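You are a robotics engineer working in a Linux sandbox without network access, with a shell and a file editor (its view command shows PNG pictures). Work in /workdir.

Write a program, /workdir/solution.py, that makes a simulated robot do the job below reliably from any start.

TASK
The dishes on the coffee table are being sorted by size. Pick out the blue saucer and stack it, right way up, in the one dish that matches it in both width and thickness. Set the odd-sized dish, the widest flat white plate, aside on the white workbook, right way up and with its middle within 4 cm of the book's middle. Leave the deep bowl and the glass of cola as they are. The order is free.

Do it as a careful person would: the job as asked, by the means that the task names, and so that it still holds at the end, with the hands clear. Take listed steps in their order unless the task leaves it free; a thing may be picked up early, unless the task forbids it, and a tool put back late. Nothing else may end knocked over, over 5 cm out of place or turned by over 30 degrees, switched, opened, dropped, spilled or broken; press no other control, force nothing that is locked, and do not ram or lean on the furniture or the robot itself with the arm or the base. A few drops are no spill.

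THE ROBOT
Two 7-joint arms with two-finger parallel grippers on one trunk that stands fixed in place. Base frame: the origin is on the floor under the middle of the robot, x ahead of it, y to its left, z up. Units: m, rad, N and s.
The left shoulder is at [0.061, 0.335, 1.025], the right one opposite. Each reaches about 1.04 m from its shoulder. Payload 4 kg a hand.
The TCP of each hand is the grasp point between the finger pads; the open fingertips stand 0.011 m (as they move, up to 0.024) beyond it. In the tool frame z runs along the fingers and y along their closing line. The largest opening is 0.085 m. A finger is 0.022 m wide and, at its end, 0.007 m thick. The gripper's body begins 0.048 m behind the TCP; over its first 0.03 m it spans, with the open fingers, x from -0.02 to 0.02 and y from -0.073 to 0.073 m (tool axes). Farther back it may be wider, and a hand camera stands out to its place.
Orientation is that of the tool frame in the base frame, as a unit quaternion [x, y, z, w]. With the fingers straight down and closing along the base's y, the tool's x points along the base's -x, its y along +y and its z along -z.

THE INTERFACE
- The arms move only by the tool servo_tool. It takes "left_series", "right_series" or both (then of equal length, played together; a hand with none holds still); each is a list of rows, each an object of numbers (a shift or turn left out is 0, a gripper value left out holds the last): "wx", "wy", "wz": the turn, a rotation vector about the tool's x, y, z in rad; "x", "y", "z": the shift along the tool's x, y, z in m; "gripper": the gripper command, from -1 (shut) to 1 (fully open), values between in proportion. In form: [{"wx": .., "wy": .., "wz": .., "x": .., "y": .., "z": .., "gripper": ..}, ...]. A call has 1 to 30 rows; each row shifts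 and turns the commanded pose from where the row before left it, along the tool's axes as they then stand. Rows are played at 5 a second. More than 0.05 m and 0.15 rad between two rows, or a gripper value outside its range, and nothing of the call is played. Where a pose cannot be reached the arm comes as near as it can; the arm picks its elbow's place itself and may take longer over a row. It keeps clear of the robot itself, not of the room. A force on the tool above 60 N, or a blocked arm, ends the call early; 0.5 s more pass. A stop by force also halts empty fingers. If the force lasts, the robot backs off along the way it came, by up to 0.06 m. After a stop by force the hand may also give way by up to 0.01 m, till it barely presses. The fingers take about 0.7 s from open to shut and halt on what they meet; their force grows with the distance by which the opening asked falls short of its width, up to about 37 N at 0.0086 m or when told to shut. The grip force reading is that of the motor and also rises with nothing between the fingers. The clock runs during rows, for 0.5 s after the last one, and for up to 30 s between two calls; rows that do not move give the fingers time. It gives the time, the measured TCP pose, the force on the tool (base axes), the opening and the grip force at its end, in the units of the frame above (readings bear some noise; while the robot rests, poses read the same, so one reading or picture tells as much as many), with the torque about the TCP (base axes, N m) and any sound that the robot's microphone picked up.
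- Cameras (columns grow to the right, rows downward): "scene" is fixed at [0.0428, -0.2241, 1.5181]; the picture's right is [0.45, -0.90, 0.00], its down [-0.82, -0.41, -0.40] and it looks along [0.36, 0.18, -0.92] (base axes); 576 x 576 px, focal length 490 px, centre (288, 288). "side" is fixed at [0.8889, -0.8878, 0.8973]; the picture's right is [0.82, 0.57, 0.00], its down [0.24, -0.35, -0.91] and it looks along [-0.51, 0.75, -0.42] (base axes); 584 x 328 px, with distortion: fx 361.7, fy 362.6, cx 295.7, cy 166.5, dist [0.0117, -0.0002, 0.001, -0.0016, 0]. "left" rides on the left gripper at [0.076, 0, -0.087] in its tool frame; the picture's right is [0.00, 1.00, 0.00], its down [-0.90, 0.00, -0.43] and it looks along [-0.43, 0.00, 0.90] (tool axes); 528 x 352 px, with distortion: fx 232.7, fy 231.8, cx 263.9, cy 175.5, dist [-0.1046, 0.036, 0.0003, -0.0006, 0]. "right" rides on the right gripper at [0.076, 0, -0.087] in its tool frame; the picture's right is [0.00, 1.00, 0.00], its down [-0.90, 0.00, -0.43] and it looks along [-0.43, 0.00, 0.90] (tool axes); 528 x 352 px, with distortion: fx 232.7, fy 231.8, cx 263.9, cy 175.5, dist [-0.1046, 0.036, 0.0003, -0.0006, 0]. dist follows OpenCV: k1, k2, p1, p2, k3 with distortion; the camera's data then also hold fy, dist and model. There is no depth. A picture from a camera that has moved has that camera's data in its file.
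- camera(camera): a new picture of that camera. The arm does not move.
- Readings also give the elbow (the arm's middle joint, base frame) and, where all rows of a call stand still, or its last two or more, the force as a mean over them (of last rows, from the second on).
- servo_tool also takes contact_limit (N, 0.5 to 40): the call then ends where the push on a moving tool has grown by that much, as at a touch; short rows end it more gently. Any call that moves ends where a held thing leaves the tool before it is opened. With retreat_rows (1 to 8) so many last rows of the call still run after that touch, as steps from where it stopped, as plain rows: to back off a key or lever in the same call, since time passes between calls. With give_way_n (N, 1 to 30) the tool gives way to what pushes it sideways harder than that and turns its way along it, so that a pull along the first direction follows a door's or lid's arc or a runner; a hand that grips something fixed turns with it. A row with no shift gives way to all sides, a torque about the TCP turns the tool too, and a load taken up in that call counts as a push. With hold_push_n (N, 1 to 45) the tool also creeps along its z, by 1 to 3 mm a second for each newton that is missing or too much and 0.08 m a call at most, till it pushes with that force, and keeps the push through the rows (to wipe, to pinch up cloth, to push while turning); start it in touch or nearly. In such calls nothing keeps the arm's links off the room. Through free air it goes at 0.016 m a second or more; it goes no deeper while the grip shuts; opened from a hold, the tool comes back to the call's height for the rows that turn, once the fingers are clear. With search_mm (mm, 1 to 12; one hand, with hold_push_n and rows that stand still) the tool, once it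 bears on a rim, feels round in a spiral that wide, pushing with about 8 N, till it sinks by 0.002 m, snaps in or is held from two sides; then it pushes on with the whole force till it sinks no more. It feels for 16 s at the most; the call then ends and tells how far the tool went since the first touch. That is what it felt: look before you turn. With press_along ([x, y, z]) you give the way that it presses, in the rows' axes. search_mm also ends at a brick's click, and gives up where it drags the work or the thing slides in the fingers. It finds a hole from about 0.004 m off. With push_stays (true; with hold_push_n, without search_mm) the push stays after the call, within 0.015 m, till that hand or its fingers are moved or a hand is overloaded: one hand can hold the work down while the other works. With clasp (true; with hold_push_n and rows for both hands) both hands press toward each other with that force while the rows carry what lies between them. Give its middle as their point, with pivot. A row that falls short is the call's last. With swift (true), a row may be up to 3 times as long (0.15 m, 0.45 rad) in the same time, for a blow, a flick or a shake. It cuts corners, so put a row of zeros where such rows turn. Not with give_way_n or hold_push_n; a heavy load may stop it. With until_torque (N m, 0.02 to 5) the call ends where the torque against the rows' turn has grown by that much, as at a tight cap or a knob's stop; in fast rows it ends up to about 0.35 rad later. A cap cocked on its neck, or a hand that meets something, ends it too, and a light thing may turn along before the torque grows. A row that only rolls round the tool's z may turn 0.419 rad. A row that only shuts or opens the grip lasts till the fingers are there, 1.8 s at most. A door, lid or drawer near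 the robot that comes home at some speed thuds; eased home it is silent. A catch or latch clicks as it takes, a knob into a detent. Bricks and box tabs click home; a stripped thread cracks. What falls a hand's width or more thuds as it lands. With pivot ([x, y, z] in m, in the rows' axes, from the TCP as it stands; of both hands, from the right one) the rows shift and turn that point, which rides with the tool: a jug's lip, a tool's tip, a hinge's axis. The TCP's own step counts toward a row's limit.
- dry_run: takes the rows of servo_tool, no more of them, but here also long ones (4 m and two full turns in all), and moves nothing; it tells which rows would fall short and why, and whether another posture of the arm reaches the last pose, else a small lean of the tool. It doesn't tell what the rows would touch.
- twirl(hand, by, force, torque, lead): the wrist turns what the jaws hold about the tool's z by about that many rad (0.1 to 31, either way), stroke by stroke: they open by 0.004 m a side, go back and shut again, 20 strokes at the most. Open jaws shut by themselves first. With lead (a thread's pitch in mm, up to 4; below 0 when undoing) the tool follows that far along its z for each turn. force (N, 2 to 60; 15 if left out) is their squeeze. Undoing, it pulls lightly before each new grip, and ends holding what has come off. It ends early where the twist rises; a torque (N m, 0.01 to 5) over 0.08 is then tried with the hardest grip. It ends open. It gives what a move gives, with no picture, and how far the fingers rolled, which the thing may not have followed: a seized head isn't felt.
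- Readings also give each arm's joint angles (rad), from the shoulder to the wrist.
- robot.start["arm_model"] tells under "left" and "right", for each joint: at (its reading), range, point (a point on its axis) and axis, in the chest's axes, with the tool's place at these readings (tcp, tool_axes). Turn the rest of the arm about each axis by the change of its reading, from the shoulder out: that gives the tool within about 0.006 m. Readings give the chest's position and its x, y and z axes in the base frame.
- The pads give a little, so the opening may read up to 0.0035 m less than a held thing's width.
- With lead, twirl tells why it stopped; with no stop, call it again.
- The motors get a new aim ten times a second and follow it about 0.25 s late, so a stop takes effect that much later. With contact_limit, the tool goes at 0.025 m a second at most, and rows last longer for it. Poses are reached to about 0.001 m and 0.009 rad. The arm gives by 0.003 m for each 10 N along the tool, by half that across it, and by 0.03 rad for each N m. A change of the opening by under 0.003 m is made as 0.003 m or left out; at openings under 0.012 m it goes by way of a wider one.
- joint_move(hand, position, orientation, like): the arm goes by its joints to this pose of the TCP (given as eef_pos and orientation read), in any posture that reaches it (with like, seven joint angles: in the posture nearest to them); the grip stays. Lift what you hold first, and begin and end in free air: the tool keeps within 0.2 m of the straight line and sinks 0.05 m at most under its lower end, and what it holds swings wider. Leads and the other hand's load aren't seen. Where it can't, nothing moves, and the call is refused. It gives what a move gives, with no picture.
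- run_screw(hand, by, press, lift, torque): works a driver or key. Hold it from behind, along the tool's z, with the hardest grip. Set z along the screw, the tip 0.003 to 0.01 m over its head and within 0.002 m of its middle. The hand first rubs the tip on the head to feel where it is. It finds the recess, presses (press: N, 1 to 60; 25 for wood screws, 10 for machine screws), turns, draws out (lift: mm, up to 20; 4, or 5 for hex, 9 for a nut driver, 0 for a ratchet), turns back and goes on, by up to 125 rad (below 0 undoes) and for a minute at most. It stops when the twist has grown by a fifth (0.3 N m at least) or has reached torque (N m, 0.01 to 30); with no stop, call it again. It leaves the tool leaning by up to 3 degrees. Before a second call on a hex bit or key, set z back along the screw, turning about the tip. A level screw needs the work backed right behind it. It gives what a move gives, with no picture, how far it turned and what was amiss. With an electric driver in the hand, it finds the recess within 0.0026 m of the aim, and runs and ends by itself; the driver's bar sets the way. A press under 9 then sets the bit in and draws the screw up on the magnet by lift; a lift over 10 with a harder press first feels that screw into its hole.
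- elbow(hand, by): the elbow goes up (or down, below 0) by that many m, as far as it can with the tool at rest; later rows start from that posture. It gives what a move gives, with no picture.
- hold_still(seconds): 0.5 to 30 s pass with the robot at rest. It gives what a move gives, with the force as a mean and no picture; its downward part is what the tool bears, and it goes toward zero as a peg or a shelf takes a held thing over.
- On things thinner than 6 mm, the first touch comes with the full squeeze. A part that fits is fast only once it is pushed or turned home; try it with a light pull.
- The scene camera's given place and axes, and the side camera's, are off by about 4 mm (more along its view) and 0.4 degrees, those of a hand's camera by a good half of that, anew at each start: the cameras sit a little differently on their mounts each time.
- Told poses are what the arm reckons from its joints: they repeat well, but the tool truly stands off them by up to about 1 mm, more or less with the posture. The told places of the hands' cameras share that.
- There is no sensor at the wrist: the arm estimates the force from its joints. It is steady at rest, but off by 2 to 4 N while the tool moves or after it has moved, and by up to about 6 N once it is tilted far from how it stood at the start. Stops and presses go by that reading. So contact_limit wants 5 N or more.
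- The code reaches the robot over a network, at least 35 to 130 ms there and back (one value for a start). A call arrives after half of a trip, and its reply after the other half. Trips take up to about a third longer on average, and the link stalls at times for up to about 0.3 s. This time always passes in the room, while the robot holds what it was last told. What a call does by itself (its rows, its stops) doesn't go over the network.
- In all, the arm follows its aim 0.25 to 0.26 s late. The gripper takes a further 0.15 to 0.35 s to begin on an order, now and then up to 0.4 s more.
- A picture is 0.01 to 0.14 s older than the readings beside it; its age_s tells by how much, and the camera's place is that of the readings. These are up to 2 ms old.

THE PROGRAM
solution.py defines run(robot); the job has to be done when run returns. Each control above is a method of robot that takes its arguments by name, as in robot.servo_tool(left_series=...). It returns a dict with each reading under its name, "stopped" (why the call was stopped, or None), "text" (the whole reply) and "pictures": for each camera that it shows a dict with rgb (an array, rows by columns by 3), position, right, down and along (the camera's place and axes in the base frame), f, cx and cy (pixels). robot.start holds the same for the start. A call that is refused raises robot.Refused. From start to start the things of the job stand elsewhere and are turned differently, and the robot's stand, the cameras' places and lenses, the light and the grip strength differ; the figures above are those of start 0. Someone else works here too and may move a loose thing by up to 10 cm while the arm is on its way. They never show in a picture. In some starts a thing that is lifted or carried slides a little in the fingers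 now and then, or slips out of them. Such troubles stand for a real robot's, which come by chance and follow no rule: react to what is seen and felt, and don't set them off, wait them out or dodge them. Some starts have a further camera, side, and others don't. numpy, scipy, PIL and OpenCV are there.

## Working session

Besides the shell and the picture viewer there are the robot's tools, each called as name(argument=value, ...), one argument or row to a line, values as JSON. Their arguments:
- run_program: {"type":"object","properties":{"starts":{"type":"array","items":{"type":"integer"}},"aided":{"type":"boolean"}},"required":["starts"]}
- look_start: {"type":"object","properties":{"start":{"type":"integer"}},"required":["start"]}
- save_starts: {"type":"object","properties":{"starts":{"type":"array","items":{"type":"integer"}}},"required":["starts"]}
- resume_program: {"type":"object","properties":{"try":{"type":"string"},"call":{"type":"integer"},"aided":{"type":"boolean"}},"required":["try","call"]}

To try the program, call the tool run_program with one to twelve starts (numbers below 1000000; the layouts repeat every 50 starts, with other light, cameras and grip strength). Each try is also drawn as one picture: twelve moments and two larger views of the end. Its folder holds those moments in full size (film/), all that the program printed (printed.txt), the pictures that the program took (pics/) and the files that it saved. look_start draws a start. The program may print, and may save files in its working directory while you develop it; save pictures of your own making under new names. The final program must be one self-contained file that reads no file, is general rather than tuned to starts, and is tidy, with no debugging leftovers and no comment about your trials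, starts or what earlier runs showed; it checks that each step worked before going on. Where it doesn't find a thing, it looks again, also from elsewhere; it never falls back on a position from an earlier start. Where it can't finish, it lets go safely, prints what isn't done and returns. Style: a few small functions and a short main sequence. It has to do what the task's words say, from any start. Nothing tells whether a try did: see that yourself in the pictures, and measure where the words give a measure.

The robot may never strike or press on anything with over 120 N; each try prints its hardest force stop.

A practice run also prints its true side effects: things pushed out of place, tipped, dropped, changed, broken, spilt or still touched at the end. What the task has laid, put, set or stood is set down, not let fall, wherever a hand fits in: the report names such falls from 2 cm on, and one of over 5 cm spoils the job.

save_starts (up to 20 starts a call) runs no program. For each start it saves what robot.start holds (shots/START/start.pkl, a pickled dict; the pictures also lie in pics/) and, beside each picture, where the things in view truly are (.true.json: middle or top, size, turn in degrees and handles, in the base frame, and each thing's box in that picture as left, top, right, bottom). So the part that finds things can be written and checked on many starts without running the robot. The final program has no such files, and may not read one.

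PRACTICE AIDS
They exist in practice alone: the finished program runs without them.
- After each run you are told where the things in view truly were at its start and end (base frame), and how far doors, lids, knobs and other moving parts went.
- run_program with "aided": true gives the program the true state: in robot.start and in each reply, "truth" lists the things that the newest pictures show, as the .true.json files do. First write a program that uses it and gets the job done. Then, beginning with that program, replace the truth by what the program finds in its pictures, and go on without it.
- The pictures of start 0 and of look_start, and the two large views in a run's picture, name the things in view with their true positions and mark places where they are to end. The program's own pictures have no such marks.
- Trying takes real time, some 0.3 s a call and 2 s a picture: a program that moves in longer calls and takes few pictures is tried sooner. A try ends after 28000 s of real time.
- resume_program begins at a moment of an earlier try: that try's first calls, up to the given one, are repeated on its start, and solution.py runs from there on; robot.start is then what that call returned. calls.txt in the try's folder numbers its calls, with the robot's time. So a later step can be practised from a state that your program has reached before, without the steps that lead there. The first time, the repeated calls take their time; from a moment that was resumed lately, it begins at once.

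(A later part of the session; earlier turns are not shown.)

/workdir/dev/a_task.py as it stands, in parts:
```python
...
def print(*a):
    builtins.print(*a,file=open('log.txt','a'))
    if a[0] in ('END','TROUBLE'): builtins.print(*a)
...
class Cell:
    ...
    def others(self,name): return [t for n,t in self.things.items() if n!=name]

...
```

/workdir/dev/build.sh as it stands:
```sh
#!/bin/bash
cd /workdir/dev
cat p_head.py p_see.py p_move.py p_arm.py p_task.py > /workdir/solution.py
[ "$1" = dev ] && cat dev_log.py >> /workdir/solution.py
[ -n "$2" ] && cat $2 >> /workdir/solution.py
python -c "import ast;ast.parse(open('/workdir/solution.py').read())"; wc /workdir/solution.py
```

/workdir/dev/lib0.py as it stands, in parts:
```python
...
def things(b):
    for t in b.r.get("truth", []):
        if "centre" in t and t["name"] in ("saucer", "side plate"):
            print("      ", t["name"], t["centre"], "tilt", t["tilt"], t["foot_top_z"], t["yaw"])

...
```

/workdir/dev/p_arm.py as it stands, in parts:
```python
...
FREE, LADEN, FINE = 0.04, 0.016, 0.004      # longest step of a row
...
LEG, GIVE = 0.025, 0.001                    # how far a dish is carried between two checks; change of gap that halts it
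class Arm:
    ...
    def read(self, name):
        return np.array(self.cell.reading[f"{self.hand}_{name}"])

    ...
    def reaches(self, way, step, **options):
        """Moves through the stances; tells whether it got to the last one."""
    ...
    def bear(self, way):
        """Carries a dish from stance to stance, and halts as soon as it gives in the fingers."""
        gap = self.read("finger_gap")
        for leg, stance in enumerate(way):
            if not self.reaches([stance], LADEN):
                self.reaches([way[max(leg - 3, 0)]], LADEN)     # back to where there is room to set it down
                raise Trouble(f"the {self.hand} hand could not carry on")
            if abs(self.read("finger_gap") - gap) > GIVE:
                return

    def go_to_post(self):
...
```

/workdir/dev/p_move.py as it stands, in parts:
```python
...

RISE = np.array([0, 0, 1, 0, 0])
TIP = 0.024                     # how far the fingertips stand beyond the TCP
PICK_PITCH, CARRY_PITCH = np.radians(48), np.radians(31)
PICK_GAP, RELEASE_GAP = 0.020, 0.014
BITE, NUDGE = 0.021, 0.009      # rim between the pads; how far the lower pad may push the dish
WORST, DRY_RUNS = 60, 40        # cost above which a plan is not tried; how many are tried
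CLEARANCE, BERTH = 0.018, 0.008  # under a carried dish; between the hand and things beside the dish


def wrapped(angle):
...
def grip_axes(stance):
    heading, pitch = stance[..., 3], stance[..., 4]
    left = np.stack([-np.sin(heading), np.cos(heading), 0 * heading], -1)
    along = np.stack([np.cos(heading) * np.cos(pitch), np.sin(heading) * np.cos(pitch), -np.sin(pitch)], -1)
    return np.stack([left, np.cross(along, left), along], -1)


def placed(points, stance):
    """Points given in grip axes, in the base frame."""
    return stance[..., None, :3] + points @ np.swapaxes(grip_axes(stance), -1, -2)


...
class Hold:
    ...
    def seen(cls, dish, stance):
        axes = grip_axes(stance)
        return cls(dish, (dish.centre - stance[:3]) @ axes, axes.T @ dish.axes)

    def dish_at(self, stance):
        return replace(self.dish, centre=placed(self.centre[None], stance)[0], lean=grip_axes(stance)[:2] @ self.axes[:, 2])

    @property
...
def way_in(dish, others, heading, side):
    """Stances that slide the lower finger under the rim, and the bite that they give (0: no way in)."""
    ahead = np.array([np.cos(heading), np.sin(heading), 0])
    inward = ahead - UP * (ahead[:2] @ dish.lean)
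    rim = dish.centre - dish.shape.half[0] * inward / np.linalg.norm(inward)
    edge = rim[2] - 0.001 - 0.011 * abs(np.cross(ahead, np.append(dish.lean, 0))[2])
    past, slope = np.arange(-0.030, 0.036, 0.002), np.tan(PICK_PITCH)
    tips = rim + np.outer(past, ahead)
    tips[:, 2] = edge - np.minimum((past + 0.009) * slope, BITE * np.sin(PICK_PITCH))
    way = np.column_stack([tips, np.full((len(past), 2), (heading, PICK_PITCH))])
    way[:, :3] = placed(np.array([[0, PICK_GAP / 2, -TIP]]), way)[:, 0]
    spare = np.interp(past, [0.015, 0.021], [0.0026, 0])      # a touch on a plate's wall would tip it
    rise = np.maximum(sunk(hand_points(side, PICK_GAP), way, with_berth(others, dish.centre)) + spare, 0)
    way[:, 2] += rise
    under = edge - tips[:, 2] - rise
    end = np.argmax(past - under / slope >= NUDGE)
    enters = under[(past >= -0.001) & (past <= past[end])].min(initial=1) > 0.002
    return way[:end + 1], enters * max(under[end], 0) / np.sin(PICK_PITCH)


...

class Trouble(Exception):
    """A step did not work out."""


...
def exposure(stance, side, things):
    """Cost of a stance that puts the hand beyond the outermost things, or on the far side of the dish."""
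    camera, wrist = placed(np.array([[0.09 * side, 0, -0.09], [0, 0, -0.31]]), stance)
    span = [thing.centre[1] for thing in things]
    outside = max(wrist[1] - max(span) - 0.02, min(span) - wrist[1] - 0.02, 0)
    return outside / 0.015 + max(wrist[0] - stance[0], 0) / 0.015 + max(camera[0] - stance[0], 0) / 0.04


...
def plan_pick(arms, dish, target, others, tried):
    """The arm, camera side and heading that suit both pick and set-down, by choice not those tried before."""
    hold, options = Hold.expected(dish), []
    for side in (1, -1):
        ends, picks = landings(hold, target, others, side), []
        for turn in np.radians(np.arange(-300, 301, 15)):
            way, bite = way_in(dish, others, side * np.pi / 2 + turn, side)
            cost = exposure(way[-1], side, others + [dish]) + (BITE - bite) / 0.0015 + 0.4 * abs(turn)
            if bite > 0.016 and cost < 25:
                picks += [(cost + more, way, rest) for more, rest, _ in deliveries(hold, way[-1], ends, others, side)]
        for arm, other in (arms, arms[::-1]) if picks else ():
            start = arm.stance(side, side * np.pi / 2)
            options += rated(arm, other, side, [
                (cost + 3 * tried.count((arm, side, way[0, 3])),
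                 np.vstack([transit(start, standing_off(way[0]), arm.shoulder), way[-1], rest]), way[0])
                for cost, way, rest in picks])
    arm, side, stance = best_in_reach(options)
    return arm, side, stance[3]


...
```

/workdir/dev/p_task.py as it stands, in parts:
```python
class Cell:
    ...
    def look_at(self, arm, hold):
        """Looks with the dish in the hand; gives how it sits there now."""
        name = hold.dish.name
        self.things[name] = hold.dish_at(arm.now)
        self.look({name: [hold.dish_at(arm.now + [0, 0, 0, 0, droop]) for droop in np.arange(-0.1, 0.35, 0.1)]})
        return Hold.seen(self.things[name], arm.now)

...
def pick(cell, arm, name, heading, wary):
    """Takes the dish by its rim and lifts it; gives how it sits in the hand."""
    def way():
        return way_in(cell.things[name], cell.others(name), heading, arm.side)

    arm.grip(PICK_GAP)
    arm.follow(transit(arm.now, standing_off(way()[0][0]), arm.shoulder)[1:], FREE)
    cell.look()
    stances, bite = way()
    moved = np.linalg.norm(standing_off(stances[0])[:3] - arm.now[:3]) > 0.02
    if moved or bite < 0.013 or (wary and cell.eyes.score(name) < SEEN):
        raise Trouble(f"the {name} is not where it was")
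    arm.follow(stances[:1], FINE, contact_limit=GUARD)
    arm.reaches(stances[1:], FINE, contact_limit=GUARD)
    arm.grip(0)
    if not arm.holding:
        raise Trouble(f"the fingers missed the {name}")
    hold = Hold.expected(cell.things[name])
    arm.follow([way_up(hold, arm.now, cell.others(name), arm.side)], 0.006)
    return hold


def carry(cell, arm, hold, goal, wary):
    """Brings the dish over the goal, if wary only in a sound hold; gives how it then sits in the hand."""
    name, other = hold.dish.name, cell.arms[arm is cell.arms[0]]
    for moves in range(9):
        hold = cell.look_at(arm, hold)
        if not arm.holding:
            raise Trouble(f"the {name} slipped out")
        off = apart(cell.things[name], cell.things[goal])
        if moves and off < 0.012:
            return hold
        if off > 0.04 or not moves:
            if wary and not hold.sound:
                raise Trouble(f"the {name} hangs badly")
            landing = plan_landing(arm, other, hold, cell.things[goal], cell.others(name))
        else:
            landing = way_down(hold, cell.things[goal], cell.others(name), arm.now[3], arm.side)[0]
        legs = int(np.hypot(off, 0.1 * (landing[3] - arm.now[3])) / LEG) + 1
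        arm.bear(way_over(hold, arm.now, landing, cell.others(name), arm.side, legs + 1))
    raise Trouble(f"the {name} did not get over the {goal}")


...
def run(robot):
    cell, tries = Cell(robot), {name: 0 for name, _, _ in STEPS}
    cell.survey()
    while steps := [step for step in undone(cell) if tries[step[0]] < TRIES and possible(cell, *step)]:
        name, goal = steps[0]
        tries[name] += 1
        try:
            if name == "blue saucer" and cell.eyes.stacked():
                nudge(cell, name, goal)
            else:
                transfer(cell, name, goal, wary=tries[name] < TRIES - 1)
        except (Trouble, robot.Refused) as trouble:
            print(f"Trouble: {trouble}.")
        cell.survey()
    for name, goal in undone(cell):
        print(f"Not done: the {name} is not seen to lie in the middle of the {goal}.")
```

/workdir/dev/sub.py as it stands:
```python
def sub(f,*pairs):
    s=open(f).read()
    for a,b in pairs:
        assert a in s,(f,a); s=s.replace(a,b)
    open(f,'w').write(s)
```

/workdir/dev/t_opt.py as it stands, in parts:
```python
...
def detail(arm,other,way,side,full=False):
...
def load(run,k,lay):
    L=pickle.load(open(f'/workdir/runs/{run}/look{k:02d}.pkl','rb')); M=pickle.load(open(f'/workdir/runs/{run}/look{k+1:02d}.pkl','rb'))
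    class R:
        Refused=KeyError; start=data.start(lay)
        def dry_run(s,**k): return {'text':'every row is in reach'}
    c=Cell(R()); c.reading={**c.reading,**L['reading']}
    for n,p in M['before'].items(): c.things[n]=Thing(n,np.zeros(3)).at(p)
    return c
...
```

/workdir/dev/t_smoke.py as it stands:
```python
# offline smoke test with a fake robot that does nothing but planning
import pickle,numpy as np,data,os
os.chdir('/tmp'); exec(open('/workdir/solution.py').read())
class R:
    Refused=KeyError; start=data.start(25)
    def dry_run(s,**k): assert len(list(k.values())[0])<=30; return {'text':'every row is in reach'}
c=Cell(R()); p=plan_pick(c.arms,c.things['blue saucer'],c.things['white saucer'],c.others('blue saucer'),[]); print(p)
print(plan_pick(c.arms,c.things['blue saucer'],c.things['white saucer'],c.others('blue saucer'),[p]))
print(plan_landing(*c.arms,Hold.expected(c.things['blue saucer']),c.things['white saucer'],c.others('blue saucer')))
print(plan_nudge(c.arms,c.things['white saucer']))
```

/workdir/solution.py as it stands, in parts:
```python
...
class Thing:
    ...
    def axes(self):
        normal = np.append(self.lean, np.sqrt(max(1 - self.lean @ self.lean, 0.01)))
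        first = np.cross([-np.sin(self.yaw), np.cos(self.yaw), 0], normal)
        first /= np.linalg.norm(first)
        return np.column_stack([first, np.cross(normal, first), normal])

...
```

```bash
cd /workdir/dev; sed -n '/INJECT drop blue/,/PLAN plate/p' ../runs/032_start27/log.txt | cut -c1-170 | awk '/^DRY/{n++; if(n%8!=1 && !/True/) next} {print}' | head -70; echo; echo =====; sed -n '/INJECT drop plate/,$p' ../runs/032_start19/log.txt | grep -v "^      \(bowl\|white\|blue\)" | cut -c1-200 | head -48
```

```text
INJECT drop blue saucer 0.5833333333333334
    44.0 right 15 rows   at [0.4356 0.096  0.5301] h 60 p 31 gap 0.0028 f [ 1. -3. -3.]   [saucer [0.469 0.16  0.505] tilt 12]
    45.2 right 1 rows G  at [0.436  0.0956 0.5301] h 60 p 31 gap 0.0301 f [ 0. -2. -2.]   [saucer [0.473 0.158 0.475] tilt 20] [saucer [0.467 0.254 0.47 ] tilt 20]
    46.0 right 1 rows   at [0.4182 0.0659 0.5305] h 60 p 31 gap 0.0301 f [ 2. -0. -1.]   [saucer [0.467 0.143 0.467] tilt 13] [saucer [0.466 0.261 0.46 ] tilt 0]
    47.4 right 1 rows G  at [0.4181 0.0659 0.5302] h 60 p 31 gap 0.0 f [ 2. -0. -1.]   [saucer [0.468 0.141 0.465] tilt 9]
    48.8 right 4 rows   at [0.4089 0.0475 0.5751] h 60 p 31 gap 0.0 f [ 0. -2. -2.]  
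    54.7 right 20 rows   at [ 0.4676 -0.3478  0.8495] h 90 p 90 gap 0.0 f [-1. -1.  1.]  
LOOK 3 t=55 held=None
      blue saucer  2.30 [0.4696 0.14   0.4661] tilt 9  err [ 1.6 -1.   1.1] true tilt 9
      plate        2.49 [ 0.4698 -0.0303  0.46  ] tilt 0  err [ 1.8 -0.3  0. ] true tilt 0
      white saucer 1.23 [0.4671 0.261  0.46  ] tilt 0  err [1.1 0.  0. ] true tilt 0
      bowl         2.71 [0.6895 0.1304 0.484 ] tilt 0
      workbook     1.83 [ 0.6097 -0.3441  0.457 ] tilt 0  err [ 2.7 -0.1  0. ] true tilt 0
DRY right 1 30 [90. 33. 45.] False
DRY left 1 30 [90. 21. 45.] False
DRY right -1 30 [-90.  -9.  15.] False
DRY right -1 30 [-90. -17.  30.] False
DRY left -1 30 [-90.   6.  30.] False
LOOK 4 t=55 held=None
      blue saucer  2.30 [0.4698 0.1398 0.4662] tilt 9  err [ 1.8 -1.2  1.2] true tilt 9
      plate        2.49 [ 0.47   -0.0303  0.46  ] tilt 0  err [ 2.  -0.3  0. ] true tilt 0
      white saucer 1.22 [0.4674 0.2609 0.46  ] tilt 0  err [ 1.4 -0.1  0. ] true tilt 0
      bowl         2.71 [0.6897 0.1302 0.484 ] tilt 0
      workbook     1.83 [ 0.6096 -0.3441  0.457 ] tilt 0  err [ 2.6 -0.1  0. ] true tilt 0
DRY right 1 30 [90. 33. 45.] False
DRY left 1 30 [90. 21. 45.] False
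DRY right -1 30 [-90.  -9.  15.] False
DRY left 1 30 [90. 31. 90.] False
DRY right -1 30 [-90.  28.  75.] False
LOOK 5 t=55 held=None
      blue saucer  2.28 [0.4698 0.1398 0.4666] tilt 9  err [ 1.8 -1.2  1.6] true tilt 9
      plate        2.49 [ 0.4701 -0.0303  0.46  ] tilt 0  err [ 2.1 -0.3  0. ] true tilt 0
      white saucer 1.20 [0.4675 0.2608 0.46  ] tilt 0  err [ 1.5 -0.2  0. ] true tilt 0
      bowl         2.75 [0.6897 0.1301 0.484 ] tilt 0
      workbook     1.83 [ 0.6096 -0.344   0.457 ] tilt 0  err [2.6 0.  0. ] true tilt 0
DRY right 1 30 [90. 48. 60.] True
PLAN blue saucer ('right', 1, 45)
    75.7 right 1 rows G  at [ 0.4676 -0.3478  0.8495] h 90 p 90 gap 0.0201 f [-1. -1.  1.]  
    80.7 right 20 rows   at [0.3738 0.0431 0.5597] h 45 p 48 gap 0.0201 f [ 1. -2.  1.]  
LOOK 6 t=81 held=None
      blue saucer  2.65 [0.4701 0.1398 0.4658] tilt 9  err [ 2.1 -1.2  0.8] true tilt 9
      plate        1.57 [ 0.4705 -0.0306  0.46  ] tilt 0  err [ 2.5 -0.6  0. ] true tilt 0
      white saucer 1.36 [0.468  0.2608 0.4601] tilt 0  err [ 2.  -0.2  0.1] true tilt 0
      bowl         2.35 [0.6898 0.1297 0.484 ] tilt 0  err [ 1.8 -0.3 -0. ] true tilt 0
      workbook     1.22 [ 0.6099 -0.344   0.457 ] tilt 0  err [2.9 0.  0. ] true tilt 0
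    86.5 right 13 rows  {'contact_limit': 12} at [0.3894 0.0582 0.5135] h 45 p 48 gap 0.0201 f [1. 0. 0.]  
    91.1 right 20 rows  {'contact_limit': 12} at [0.4194 0.0865 0.4812] h 45 p 48 gap 0.0201 f [-1. -2.  1.]  
    92.7 right 5 rows  {'contact_limit': 12} at [0.4253 0.0939 0.4793] h 45 p 48 gap 0.0201 f [-1. -2. -0.]   [saucer [0.476 0.143 0.466] tilt 11]
    93.9 right 1 rows G  at [0.427  0.0947 0.4836] h 45 p 47 gap 0.0084 f [-1. -3.  5.]   [saucer [0.476 0.148 0.462] tilt 4] [saucer [0.464 0.269 0.468] tilt 15]
    97.3 right 14 rows   at [0.4255 0.0946 0.5257] h 45 p 33 gap 0.0025 f [ 1. -1. -4.]   [saucer [0.475 0.148 0.497] tilt 14] [saucer [0.464 0.273 0.46 ] tilt 0]
LOOK 7 t=97 held=blue saucer
      blue saucer  2.07 [0.4772 0.1472 0.4972] tilt 14  err [ 2.2 -0.8  0.2] true tilt 14
      plate        1.09 [ 0.4706 -0.0306  0.46  ] tilt 0  err [ 2.6 -0.6  0. ] true tilt 0
      white saucer 1.44 [0.4662 0.2726 0.4601] tilt 0  err [ 2.2 -0.4  0.1] true tilt 0
      bowl         1.97 [0.6899 0.1298 0.4839] tilt 0  err [ 1.9 -0.2 -0.1] true tilt 0
      workbook     1.22 [ 0.6101 -0.3438  0.457 ] tilt 0  err [3.1 0.2 0. ] true tilt 0
DRY right 1 18 [45. 55. 60.] True
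   100.9 right 1 rows   at [0.4256 0.0949 0.5297] h 46 p 31 gap 0.0025 f [ 1. -1. -2.]   [saucer [0.476 0.149 0.503] tilt 12]
   101.9 right 2 rows   at [0.4257 0.1131 0.5306] h 48 p 31 gap 0.0025 f [-0. -1. -3.]   [saucer [0.474 0.169 0.503] tilt 13]
   102.9 right 2 rows   at [0.4277 0.1332 0.5305] h 50 p 31 gap 0.0025 f [-0. -2. -1.]   [saucer [0.473 0.192 0.504] tilt 12]
   103.9 right 2 rows   at [0.4264 0.1526 0.5296] h 53 p 31 gap 0.0025 f [ 1. -2. -2.]   [saucer [0.469 0.213 0.502] tilt 13] [saucer [0.464 0.273 0.46 ] tilt 0]
   104.9 right 2 rows   at [0.429  0.1713 0.5305] h 55 p 31 gap 0.0025 f [-0. -2. -1.]   [saucer [0.469 0.233 0.503] tilt 12]
   105.9 right 2 rows   at [0.4294 0.1911 0.53  ] h 57 p 31 gap 0.0025 f [ 1. -2. -1.]   [saucer [0.467 0.255 0.503] tilt 12]
   106.9 right 2 rows   at [0.4305 0.2102 0.5297] h 60 p 31 gap 0.0025 f [-0. -3. -2.]   [saucer [0.465 0.276 0.503] tilt 12]
LOOK 8 t=107 held=blue saucer
      blue saucer  2.00 [0.4674 0.2743 0.5037] tilt 12  err [ 2.4 -0.7  0.7] true tilt 12
      plate        1.54 [ 0.4708 -0.0303  0.46  ] tilt 0  err [ 2.8 -0.3  0. ] true tilt 0
      white saucer 0.17 [0.4662 0.2726 0.4601] tilt 0  err [ 2.2 -0.4  0.1] true tilt 0
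      bowl         1.78 [0.6901 0.1296 0.484 ] tilt 0  err [ 2.1 -0.4 -0. ] true tilt 0
      workbook     1.22 [ 0.6102 -0.3436  0.457 ] tilt 0  err [3.2 0.4 0. ] true tilt 0

=====
INJECT drop plate 0.21428571428571427
   148.9 left 7 rows   at [ 0.3478 -0.0264  0.5203] h -90 p 31 gap 0.0048 f [ 0.  2. -7.]   [plate [ 0.35  -0.127  0.498] tilt 7]
   150.3 left 1 rows G  at [ 0.3478 -0.0261  0.5211] h -90 p 31 gap 0.0301 f [ 1.  2. -4.]   [plate [ 0.35  -0.124  0.472] tilt 14]
   151.1 left 1 rows   at [0.348  0.0085 0.5215] h -90 p 31 gap 0.0301 f [ 0.  0. -2.]   [plate [ 0.349 -0.12   0.46 ] tilt 0]
   152.4 left 1 rows G  at [0.348  0.0085 0.5212] h -90 p 31 gap 0.0 f [-0.  1. -2.]  
   153.8 left 4 rows   at [0.3478 0.0294 0.5661] h -90 p 31 gap 0.0 f [-1.  2. -3.]  
   158.6 left 20 rows   at [0.4197 0.3099 0.8493] h -90 p 90 gap 0.0 f [-2. -0.  2.]  
LOOK 10 t=159 held=None
      plate        2.54 [ 0.3475 -0.123   0.46  ] tilt 0  err [-1.5 -3.   0. ] true tilt 0
      workbook     1.12 [ 0.3864 -0.3755  0.457 ] tilt 0  err [-1.6 -3.5  0. ] true tilt 0
DRY left -1 30 [-90. -90. -90.] True
PLAN plate ('left', -1, -90)
   165.1 left 1 rows G  at [0.42   0.3096 0.8488] h -90 p 90 gap 0.02 f [-2. -1.  2.]  
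   169.8 left 20 rows   at [0.3454 0.0363 0.5626] h -90 p 48 gap 0.02 f [-2. -0.  0.]  
LOOK 11 t=170 held=None
      plate        2.64 [ 0.3479 -0.1234  0.46  ] tilt 0  err [-1.1 -3.4  0. ] true tilt 0
      workbook     1.92 [ 0.3869 -0.3753  0.4572] tilt 0  err [-1.1 -3.3  0.2] true tilt 0
   175.6 left 13 rows  {'contact_limit': 12} at [0.3484 0.0147 0.5174] h -90 p 48 gap 0.02 f [-0.  2. -0.]   [plate [ 0.347 -0.117  0.46 ] tilt 0]
   180.2 left 20 rows  {'contact_limit': 12} at [ 0.3479 -0.023   0.4828] h -90 p 48 gap 0.02 f [-1.  4.  3.]   [plate [ 0.308 -0.044  0.46 ] tilt 0]
   182.2 left 7 rows  {'contact_limit': 12} at [ 0.3482 -0.0387  0.4786] h -90 p 48 gap 0.0211 f [1. 5. 5.]   [plate [ 0.308 -0.059  0.46 ] tilt 0]
   183.3 left 1 rows G  at [ 0.3474 -0.0401  0.4769] h -90 p 48 gap 0.0 f [-1.  0. -1.]  
   184.7 left 4 rows   at [ 0.3479 -0.0203  0.5219] h -90 p 48 gap 0.0 f [ 0.  0. -2.]  
   189.6 left 20 rows   at [0.4202 0.3119 0.849 ] h -90 p 90 gap 0.0 f [-1. -1.  2.]  
LOOK 12 t=190 held=None
      plate        2.12 [ 0.3068 -0.0607  0.46  ] tilt 0  err [-1.2 -1.7  0. ] true tilt 0
      workbook     1.11 [ 0.3866 -0.3744  0.457 ] tilt 0  err [-1.4 -2.4 -0. ] true tilt 0
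DRY left -1 30 [-90. -90. -90.] True
PLAN plate ('left', -1, -90)
   195.9 left 1 rows G  at [0.4203 0.3116 0.8488] h -90 p 90 gap 0.02 f [-1. -1.  2.]  
   200.7 left 20 rows   at [0.3053 0.0974 0.5626] h -90 p 48 gap 0.02 f [ 1. -0. -2.]  
LOOK 13 t=201 held=None
      plate        2.22 [ 0.307  -0.0613  0.46  ] tilt 0  err [-1.  -2.3  0. ] true tilt 0
      workbook     2.07 [ 0.3871 -0.3743  0.4571] tilt 0  err [-0.9 -2.3  0.1] true tilt 0
   206.2 left 13 rows  {'contact_limit': 12} at [0.3076 0.0766 0.5161] h -90 p 48 gap 0.02 f [-2.  1. -0.]  
   210.8 left 20 rows  {'contact_limit': 12} at [0.3065 0.0376 0.482 ] h -90 p 48 gap 0.02 f [-2.  1. -0.]  
   212.8 left 7 rows  {'contact_limit': 12} at [0.3075 0.0232 0.4784] h -90 p 48 gap 0.02 f [-1. -0.  1.]   [plate [ 0.308 -0.07   0.46 ] tilt 0]
   214.0 left 1 rows G  at [0.3078 0.0231 0.4807] h -90 p 46 gap 0.0088 f [0. 2. 4.]   [plate [ 0.308 -0.074  0.462] tilt 2]
   217.4 left 14 rows   at [0.3063 0.0226 0.5078] h -90 p 33 gap 0.0048 f [-0.  2. -5.]   [plate [ 0.307 -0.077  0.482] tilt 9]
LOOK 14 t=217 held=plate
      plate        1.59 [ 0.3068 -0.079   0.483 ] tilt 9  err [-0.2 -2.   1. ] true tilt 9
      workbook     1.81 [ 0.3871 -0.374   0.4571] tilt 0  err [-0.9 -2.   0.1] true tilt 0
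DRY left -1 18 [-90. -90. -90.] True
   220.8 left 1 rows   at [0.3078 0.0231 0.5222] h -90 p 31 gap 0.0048 f [-0. -1. -6.]   [plate [ 0.309 -0.077  0.5  ] tilt 7]
   221.8 left 2 rows   at [ 0.3114 -0.0011  0.5217] h -90 p 31 gap 0.0048 f [-1.  1. -6.]   [plate [ 0.312 -0.102  0.499] tilt 7]
   222.8 left 2 rows   at [ 0.3188 -0.0229  0.5218] h -90 p 31 gap 0.0048 f [-1.  1. -5.]   [plate [ 0.32  -0.123  0.499] tilt 7]
   223.8 left 2 rows   at [ 0.3257 -0.0466  0.5222] h -90 p 31 gap 0.0048 f [-1.  1. -6.]   [plate [ 0.327 -0.147  0.5  ] tilt 7]
   224.8 left 2 rows   at [ 0.3303 -0.0693  0.5215] h -90 p 31 gap 0.0048 f [ 1.  2. -4.]   [plate [ 0.33  -0.17   0.499] tilt 7]
   225.7 left 2 rows   at [ 0.3377 -0.0913  0.5212] h -90 p 31 gap 0.0048 f [-2.  1. -6.]   [plate [ 0.338 -0.192  0.499] tilt 7]
```

```bash
cd /workdir/dev; cat > t_o27.py <<'E'
exec(open('/workdir/dev/t_opt.py').read().split("if __name__")[0])
def best_in_reach(options):
    options=sorted(options,key=lambda o:o[0]); seen=set(); print(len(options),sum(o[0]<60 for o in options))
    for i,(cost,arm,side,way,stance) in enumerate(options):
        k=(arm.hand,side,round(np.degrees(stance[3])))
        if k not in seen and cost<70: seen.add(k); print(i,f"{cost:5.1f}",k,f"{np.degrees(way[-1,3]):4.0f}",detail(arm,c.arms[arm is c.arms[0]],way,side))
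    return arm,side,stance
for k in (3,5):
    c=load('032_start27',k,27); print({n:(t.centre.round(3),t.lean.round(2)) for n,t in c.things.items()})
    print([(h,round(way_in(c.things['blue saucer'],c.others('blue saucer'),np.radians(h),1)[1]*1e3)) for h in range(0,360,15)])
    plan_pick(c.arms,c.things['blue saucer'],c.things['white saucer'],c.others('blue saucer'),[])
E
python t_o27.py
```

```text
{'blue saucer': (array([0.47 , 0.138, 0.476]), array([-0.01, -0.15])), 'plate': (array([ 0.47, -0.03,  0.47]), array([-0., -0.])), 'white saucer': (array([0.467, 0.261, 0.47 ]), array([ 0., -0.])), 'bowl': (array([0.689, 0.13 , 0.518]), array([0., 0.])), 'workbook': (array([ 0.61 , -0.344,  0.464]), array([-0.,  0.]))}
[(0, 21), (15, 21), (30, 18), (45, 13), (60, 0), (75, 0), (90, 0), (105, 0), (120, 0), (135, 15), (150, 0), (165, 0), (180, 0), (195, 0), (210, 0), (225, 0), (240, 0), (255, 4), (270, 9), (285, 4), (300, 0), (315, 0), (330, 21), (345, 21)]
528 80
0  50.1 ('right', 1, 30)   45 beam 0.025@12 trunk 0.032@29 other 0.103@6 q7 0.13@0
1  50.3 ('left', 1, 30)   45 beam 0.029@13 trunk 0.024@10 other 0.280@27 q7 0.09@6
8  52.1 ('left', 1, 15)   45 beam 0.006@12 trunk 0.030@10 other 0.260@10 q7 0.00@5
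11  52.8 ('right', -1, 15)   45 beam 0.005@12 trunk 0.030@10 other 0.130@6 q7 0.00@3
14  53.2 ('right', -1, 0)   15 beam 0.000@12 trunk 0.000@29 other 0.096@6 q7 0.00@4
16  53.3 ('right', -1, -15)   15 beam 0.000@14 trunk 0.000@21 other 0.076@7 q7 0.00@6
19  53.5 ('right', -1, -30)   15 beam 0.000@17 trunk 0.000@20 other 0.051@7 q7 0.08@6
32  54.9 ('left', -1, 0)   30 beam 0.000@12 trunk 0.015@29 other 0.263@27 q4 0.16@9
39  55.6 ('right', 1, 15)   45 beam 0.000@12 trunk 0.000@10 other 0.063@6 q7 0.13@0
46  56.4 ('right', 1, 360)  375 beam 0.000@12 trunk 0.000@29 other 0.028@6 q7 0.00@1
52  57.2 ('right', 1, 375)  420 beam 0.006@12 trunk 0.030@10 other 0.063@6 q5 0.00@1
57  57.7 ('right', 1, -30)    0 beam 0.000@14 trunk 0.000@10 other -0.014@7 q7 0.13@0
59  57.9 ('right', -1, 30)   60 beam 0.037@12 trunk 0.065@10 other 0.162@6 q5 0.00@2
60  58.1 ('right', 1, -15)    0 beam 0.000@12 trunk 0.000@10 other 0.008@7 q7 0.13@0
65  58.6 ('left', -1, -15)   30 beam 0.000@14 trunk 0.015@29 other 0.313@10 q4 0.03@9
74  59.4 ('right', 1, 0)    0 beam 0.000@12 trunk 0.000@10 other 0.028@6 q7 0.13@0
75  59.5 ('left', -1, 15)   15 beam 0.000@12 trunk 0.000@10 other 0.297@7 q2 0.16@28
80  60.2 ('left', -1, 30)   60 beam 0.000@12 trunk 0.000@10 other 0.257@8 q2 0.18@28
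85  60.5 ('left', 1, 0)   45 beam 0.000@12 trunk 0.019@10 other 0.361@29 q7 0.00@4
93  61.5 ('right', 1, 390)  405 beam 0.035@12 trunk 0.065@10 other 0.104@6 q5 0.00@1
107  62.0 ('right', -1, -150) -330 beam 0.144@29 trunk 0.104@12 other 0.049@7 q1 0.00@8
112  62.3 ('left', 1, 375)  420 beam 0.000@12 trunk 0.000@10 other 0.284@29 q5 0.03@29
127  64.0 ('right', -1, -360) -330 beam 0.000@12 trunk 0.000@9 other 0.096@6 q2 0.07@12
128  64.3 ('left', -1, -345) -345 beam 0.000@12 trunk 0.000@10 other 0.252@7 q7 0.00@1
134  64.7 ('left', 1, 330)  405 beam 0.010@14 trunk 0.050@14 other 0.371@29 q2 0.00@15
138  64.9 ('left', -1, -30)    0 beam 0.000@19 trunk 0.000@29 other 0.414@6 q2 0.00@15
142  65.0 ('left', 1, -15)    0 beam 0.000@15 trunk 0.000@29 other 0.442@6 q2 0.00@3
149  65.3 ('left', 1, -30)    0 beam 0.000@19 trunk 0.000@29 other 0.443@29 q4 0.00@2
151  65.4 ('left', -1, -330) -315 beam 0.020@9 trunk 0.015@9 other 0.221@7 q7 0.00@1
157  65.7 ('right', -1, -345) -345 beam 0.000@12 trunk 0.000@10 other 0.130@6 q5 0.00@12
162  65.8 ('left', 1, 360)  360 beam 0.000@10 trunk 0.000@9 other 0.293@16 q2 0.00@8
163  65.8 ('left', -1, -360) -360 beam 0.000@12 trunk 0.000@29 other 0.338@6 q6 0.00@1
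175  66.0 ('left', 1, 345)  360 beam 0.000@15 trunk 0.000@29 other 0.391@6 q2 0.00@12
176  66.0 ('right', 1, 345)  360 beam 0.000@12 trunk 0.000@10 other 0.011@7 q4 0.00@1
183  66.1 ('right', 1, 330)  360 beam 0.007@17 trunk 0.000@11 other 0.037@7 q1 0.00@1
185  66.2 ('left', -1, -375) -360 beam 0.000@12 trunk 0.000@29 other 0.374@6 q2 0.00@1
186  66.2 ('right', -1, -375) -360 beam 0.000@12 trunk 0.000@9 other 0.076@6 q2 0.00@12
203  66.5 ('left', 1, 390)  390 beam 0.000@12 trunk 0.000@10 other 0.286@8 q2 0.05@12
204  66.6 ('left', -1, -390) -360 beam 0.000@14 trunk 0.000@15 other 0.415@6 q1 0.00@1
205  66.6 ('right', -1, -390) -360 beam 0.000@14 trunk 0.000@10 other 0.051@7 q2 0.00@10
250  67.8 ('right', -1, -330) -330 beam 0.000@10 trunk 0.000@9 other 0.162@6 q4 0.00@9
{'blue saucer': (array([0.47 , 0.138, 0.476]), array([ 0.01, -0.16])), 'plate': (array([ 0.47, -0.03,  0.47]), array([-0., -0.])), 'white saucer': (array([0.468, 0.261, 0.47 ]), array([ 0., -0.])), 'bowl': (array([0.69 , 0.13 , 0.518]), array([0., 0.])), 'workbook': (array([ 0.61 , -0.344,  0.464]), array([0., 0.]))}
[(0, 21), (15, 21), (30, 20), (45, 16), (60, 0), (75, 0), (90, 0), (105, 0), (120, 0), (135, 15), (150, 0), (165, 0), (180, 0), (195, 0), (210, 0), (225, 0), (240, 0), (255, 4), (270, 9), (285, 6), (300, 0), (315, 0), (330, 21), (345, 21)]
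600 122
0  19.6 ('right', 1, 45)   60 beam 0.086@10 trunk 0.119@10 other 0.143@6 q7 0.13@0
2  20.5 ('left', 1, 45)   60 beam 0.079@12 trunk 0.101@12 other 0.251@9 q7 0.31@6
10  48.5 ('right', 1, 30)   45 beam 0.026@12 trunk 0.033@29 other 0.103@6 q7 0.13@0
11  48.8 ('left', 1, 30)   45 beam 0.030@13 trunk 0.025@10 other 0.279@27 q7 0.09@6
19  52.0 ('left', 1, 15)   45 beam 0.006@12 trunk 0.031@10 other 0.261@10 q7 0.00@5
22  52.8 ('right', -1, 15)   45 beam 0.006@12 trunk 0.030@10 other 0.130@6 q7 0.00@3
25  53.2 ('right', -1, 0)   15 beam 0.000@12 trunk 0.000@29 other 0.096@6 q7 0.00@4
27  53.3 ('right', -1, -15)   15 beam 0.000@14 trunk 0.000@22 other 0.076@7 q7 0.00@6
30  53.5 ('right', -1, -30)   15 beam 0.000@17 trunk 0.000@20 other 0.051@7 q7 0.08@6
46  54.9 ('left', -1, 0)   30 beam 0.000@12 trunk 0.015@29 other 0.263@27 q4 0.15@9
51  55.3 ('right', -1, 45)   60 beam 0.073@12 trunk 0.113@12 other 0.189@6 q5 0.00@2
54  55.6 ('right', 1, 15)   45 beam 0.000@12 trunk 0.000@10 other 0.064@6 q7 0.13@0
56  55.7 ('left', 1, 360)  375 beam 0.000@12 trunk 0.000@29 other 0.258@10 q4 0.00@8
59  55.9 ('right', -1, -315) -315 beam 0.038@29 trunk 0.078@29 other 0.052@8 q4 0.10@8
63  56.3 ('right', -1, 30)   60 beam 0.039@12 trunk 0.065@10 other 0.162@6 q5 0.00@2
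66  56.4 ('right', 1, 360)  375 beam 0.000@12 trunk 0.000@29 other 0.028@6 q7 0.00@1
71  56.7 ('left', -1, 45)   60 beam 0.028@12 trunk 0.010@12 other 0.221@8 q2 0.26@28
74  57.2 ('right', 1, 375)  420 beam 0.006@12 trunk 0.031@10 other 0.064@6 q5 0.00@1
83  57.7 ('right', 1, -30)    0 beam 0.000@14 trunk 0.000@10 other -0.014@7 q7 0.13@0
89  58.1 ('right', 1, -15)    0 beam 0.000@12 trunk 0.000@10 other 0.008@7 q7 0.13@0
95  58.4 ('left', -1, -315) -300 beam 0.061@14 trunk 0.073@14 other 0.189@7 q7 0.00@1
96  58.5 ('left', -1, -15)   30 beam 0.000@14 trunk 0.015@29 other 0.312@10 q4 0.03@9
104  59.0 ('left', -1, 30)   60 beam 0.000@12 trunk 0.000@10 other 0.257@8 q2 0.18@28
109  59.4 ('right', 1, 0)    0 beam 0.000@12 trunk 0.000@10 other 0.028@6 q7 0.13@0
110  59.5 ('left', -1, 15)   15 beam 0.000@12 trunk 0.000@10 other 0.297@7 q2 0.16@28
115  59.7 ('right', 1, 330)  420 beam 0.048@15 trunk 0.088@15 other 0.037@7 q1 0.00@1
116  59.8 ('right', 1, 390)  405 beam 0.037@12 trunk 0.065@10 other 0.104@6 q5 0.00@1
128  60.5 ('left', 1, 0)   45 beam 0.000@12 trunk 0.019@10 other 0.361@29 q7 0.00@4
154  62.0 ('left', 1, 375)  420 beam 0.000@12 trunk 0.000@9 other 0.284@29 q5 0.03@29
178  64.0 ('right', -1, -360) -330 beam 0.000@12 trunk 0.000@9 other 0.096@6 q2 0.07@12
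179  64.2 ('left', -1, -330) -315 beam 0.020@9 trunk 0.014@9 other 0.220@7 q7 0.00@1
181  64.4 ('left', -1, -345) -345 beam 0.000@12 trunk 0.000@10 other 0.252@7 q7 0.00@1
185  64.6 ('left', 1, 330)  405 beam 0.010@14 trunk 0.050@14 other 0.371@29 q2 0.00@15
190  64.9 ('left', -1, -30)    0 beam 0.000@19 trunk 0.000@29 other 0.414@6 q2 0.00@15
193  65.0 ('left', 1, -15)    0 beam 0.000@15 trunk 0.000@29 other 0.442@6 q2 0.00@3
201  65.3 ('left', 1, -30)    0 beam 0.000@19 trunk 0.000@29 other 0.443@29 q4 0.00@2
202  65.4 ('left', 1, 390)  390 beam 0.000@12 trunk 0.000@10 other 0.286@8 q2 0.05@12
209  65.7 ('right', -1, -345) -345 beam 0.000@12 trunk 0.000@10 other 0.130@6 q5 0.00@12
216  65.8 ('left', -1, -360) -360 beam 0.000@12 trunk 0.000@29 other 0.337@6 q6 0.00@1
226  66.0 ('left', 1, 345)  360 beam 0.000@15 trunk 0.000@29 other 0.391@6 q2 0.00@12
227  66.0 ('right', 1, 345)  360 beam 0.000@12 trunk 0.000@10 other 0.011@7 q4 0.00@1
239  66.2 ('left', -1, -375) -360 beam 0.000@12 trunk 0.000@29 other 0.374@6 q2 0.00@1
240  66.2 ('right', -1, -375) -360 beam 0.000@12 trunk 0.000@9 other 0.076@7 q2 0.00@12
256  66.5 ('right', -1, -330) -330 beam 0.000@12 trunk 0.000@9 other 0.162@6 q4 0.00@9
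257  66.6 ('left', -1, -390) -360 beam 0.000@14 trunk 0.000@15 other 0.415@6 q1 0.00@1
258  66.6 ('right', -1, -390) -360 beam 0.000@14 trunk 0.000@10 other 0.051@7 q2 0.00@10
```

```bash
cd /workdir/dev; python - <<'E'
from sub import sub
sub('p_move.py',
('''            cost = exposure(way[-1], side, others + [dish]) + (BITE - bite) / 0.0015 + 0.4 * abs(turn)
            if bite > 0.016 and cost < 25:
''','''            cost = exposure(way[-1], side, others + [dish]) + 0.4 * abs(turn)
            if bite > LEAST_BITE + 0.001 and cost < 24:
                cost += np.interp(bite, [LEAST_BITE, 0.015, 0.016, BITE], [24, 15, 3.3, 0])
'''),
('''BITE, NUDGE = 0.021, 0.009      # rim between the pads; how far the lower pad may push the dish
''','''BITE, LEAST_BITE = 0.021, 0.011  # how much of the rim lies between the pads
NUDGE = 0.009                   # how far the lower pad may push the dish on its way in
'''),
('WORST, DRY_RUNS = 60, 40 ','WORST, DRY_RUNS = 60, 80 '))
sub('p_task.py',
('bite < 0.013','bite < LEAST_BITE'),
('''        name, goal = steps[0]
''','''        name, goal = min(steps, key=lambda step: tries[step[0]] // 2)       # one step may make room for the other
'''))
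sub('p_arm.py',
('''            if not self.reaches([stance], LADEN):
                self.reaches([way[max(leg - 3, 0)]], LADEN)     # back to where there is room to set it down
                raise Trouble(f"the {self.hand} hand could not carry on")
            if abs(self.read("finger_gap") - gap) > GIVE:
                return
''','''            arrived = self.reaches([stance], LADEN)
            if not self.holding or abs(self.read("finger_gap") - gap) > GIVE:
                return
            if not arrived:
                self.reaches([way[max(leg - 3, 0)]], LADEN)     # back to where there is room to set it down
                raise Trouble(f"the {self.hand} arm was held up")
'''))
E
./build.sh dev; python t_smoke.py; python t_o27.py | grep -v "^[0-9][0-9]" 
```

```text
  952  5761 47312 /workdir/solution.py
(<__main__.Arm object at 0x7ff7dd3f6490>, 1, np.float64(1.5707963267948966))
(<__main__.Arm object at 0x7ff7dd3f6490>, 1, np.float64(1.5707963267948966))
[0.35858258 0.12257144 0.49902719 1.04719755 0.54105207]
(<__main__.Arm object at 0x7ff7dd727620>, array([0.39393586, 0.18380512, 0.48299311, 1.57079633, 1.57079633]))
{'blue saucer': (array([0.47 , 0.138, 0.476]), array([-0.01, -0.15])), 'plate': (array([ 0.47, -0.03,  0.47]), array([-0., -0.])), 'white saucer': (array([0.467, 0.261, 0.47 ]), array([ 0., -0.])), 'bowl': (array([0.689, 0.13 , 0.518]), array([0., 0.])), 'workbook': (array([ 0.61 , -0.344,  0.464]), array([-0.,  0.]))}
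[(0, 21), (15, 21), (30, 18), (45, 13), (60, 0), (75, 0), (90, 0), (105, 0), (120, 0), (135, 15), (150, 0), (165, 0), (180, 0), (195, 0), (210, 0), (225, 0), (240, 0), (255, 4), (270, 9), (285, 4), (300, 0), (315, 0), (330, 21), (345, 21)]
0  35.0 ('right', 1, 45)   60 beam 0.086@10 trunk 0.119@10 other 0.143@6 q7 0.13@0
2  36.2 ('left', 1, 45)   60 beam 0.077@12 trunk 0.100@12 other 0.251@9 q7 0.31@6
7  50.1 ('right', 1, 30)   45 beam 0.025@12 trunk 0.032@29 other 0.103@6 q7 0.13@0
8  50.3 ('left', 1, 30)   45 beam 0.029@13 trunk 0.024@10 other 0.280@27 q7 0.09@6
{'blue saucer': (array([0.47 , 0.138, 0.476]), array([ 0.01, -0.16])), 'plate': (array([ 0.47, -0.03,  0.47]), array([-0., -0.])), 'white saucer': (array([0.468, 0.261, 0.47 ]), array([ 0., -0.])), 'bowl': (array([0.69 , 0.13 , 0.518]), array([0., 0.])), 'workbook': (array([ 0.61 , -0.344,  0.464]), array([0., 0.]))}
[(0, 21), (15, 21), (30, 20), (45, 16), (60, 0), (75, 0), (90, 0), (105, 0), (120, 0), (135, 15), (150, 0), (165, 0), (180, 0), (195, 0), (210, 0), (225, 0), (240, 0), (255, 4), (270, 9), (285, 6), (300, 0), (315, 0), (330, 21), (345, 21)]
0  19.5 ('right', 1, 45)   60 beam 0.086@10 trunk 0.119@10 other 0.143@6 q7 0.13@0
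2  20.4 ('left', 1, 45)   60 beam 0.079@12 trunk 0.101@12 other 0.251@9 q7 0.31@6
```

```bash
cd /workdir/dev; python - <<'E'
from sub import sub
sub('p_task.py',
('''        hold = cell.look_at(arm, hold)
        if not arm.holding:
            raise Trouble(f"the {name} slipped out")
''','''        if not arm.holding:
            raise Trouble(f"the {name} slipped out")
        hold = cell.look_at(arm, hold)
'''))
sub('p_move.py',
('''        return replace(self.dish, centre=placed(self.centre[None], stance)[0], lean=grip_axes(stance)[:2] @ self.axes[:, 2])
''','''        centre, normal = placed(self.centre[None], stance)[0], grip_axes(stance) @ self.axes[:, 2]
        return replace(self.dish, centre=centre, lean=normal[:2])
'''),
('''RISE = np.array([0, 0, 1, 0, 0])
TIP = 0.024                     # how far the fingertips stand beyond the TCP
PICK_PITCH, CARRY_PITCH = np.radians(48), np.radians(31)
PICK_GAP, RELEASE_GAP = 0.020, 0.014
BITE, LEAST_BITE = 0.021, 0.011  # how much of the rim lies between the pads
NUDGE = 0.009                   # how far the lower pad may push the dish on its way in
WORST, DRY_RUNS = 60, 80        # cost above which a plan is not tried; how many are tried
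CLEARANCE, BERTH = 0.018, 0.008  # under a carried dish; between the hand and things beside the dish
''','''RISE = np.array([0, 0, 1, 0, 0])
PICK_PITCH, CARRY_PITCH = np.radians(48), np.radians(31)
PICK_GAP, RELEASE_GAP = 0.020, 0.014
TIP = 0.024                         # how far the fingertips stand beyond the TCP
BITE, LEAST_BITE = 0.021, 0.011     # how much of the rim lies between the pads
SHOVE = 0.009                       # how far the lower pad may push the dish on its way in
CLEARANCE, BERTH = 0.018, 0.008     # under a carried dish; between the hand and things beside the dish
'''),
('>= NUDGE','>= SHOVE'),
('''class Trouble(Exception):''','''WORST, DRY_RUNS = 60, 80            # cost above which a plan is not tried; how many are tried


class Trouble(Exception):'''))
E
./build.sh; awk 'length>120{print FILENAME": "FNR}' ../solution.py; python -m pyflakes ../solution.py 2>&1 | head; ./build.sh dev; python t_smoke.py | tail -2
```

```text
  912  5559 44842 /workdir/solution.py
python3.13: No module named pyflakes
  955  5766 47372 /workdir/solution.py
[0.35858258 0.12257144 0.49902719 1.04719755 0.54105207]
(<__main__.Arm object at 0x7fcbe0927620>, array([0.39393586, 0.18380512, 0.48299311, 1.57079633, 1.57079633]))
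```

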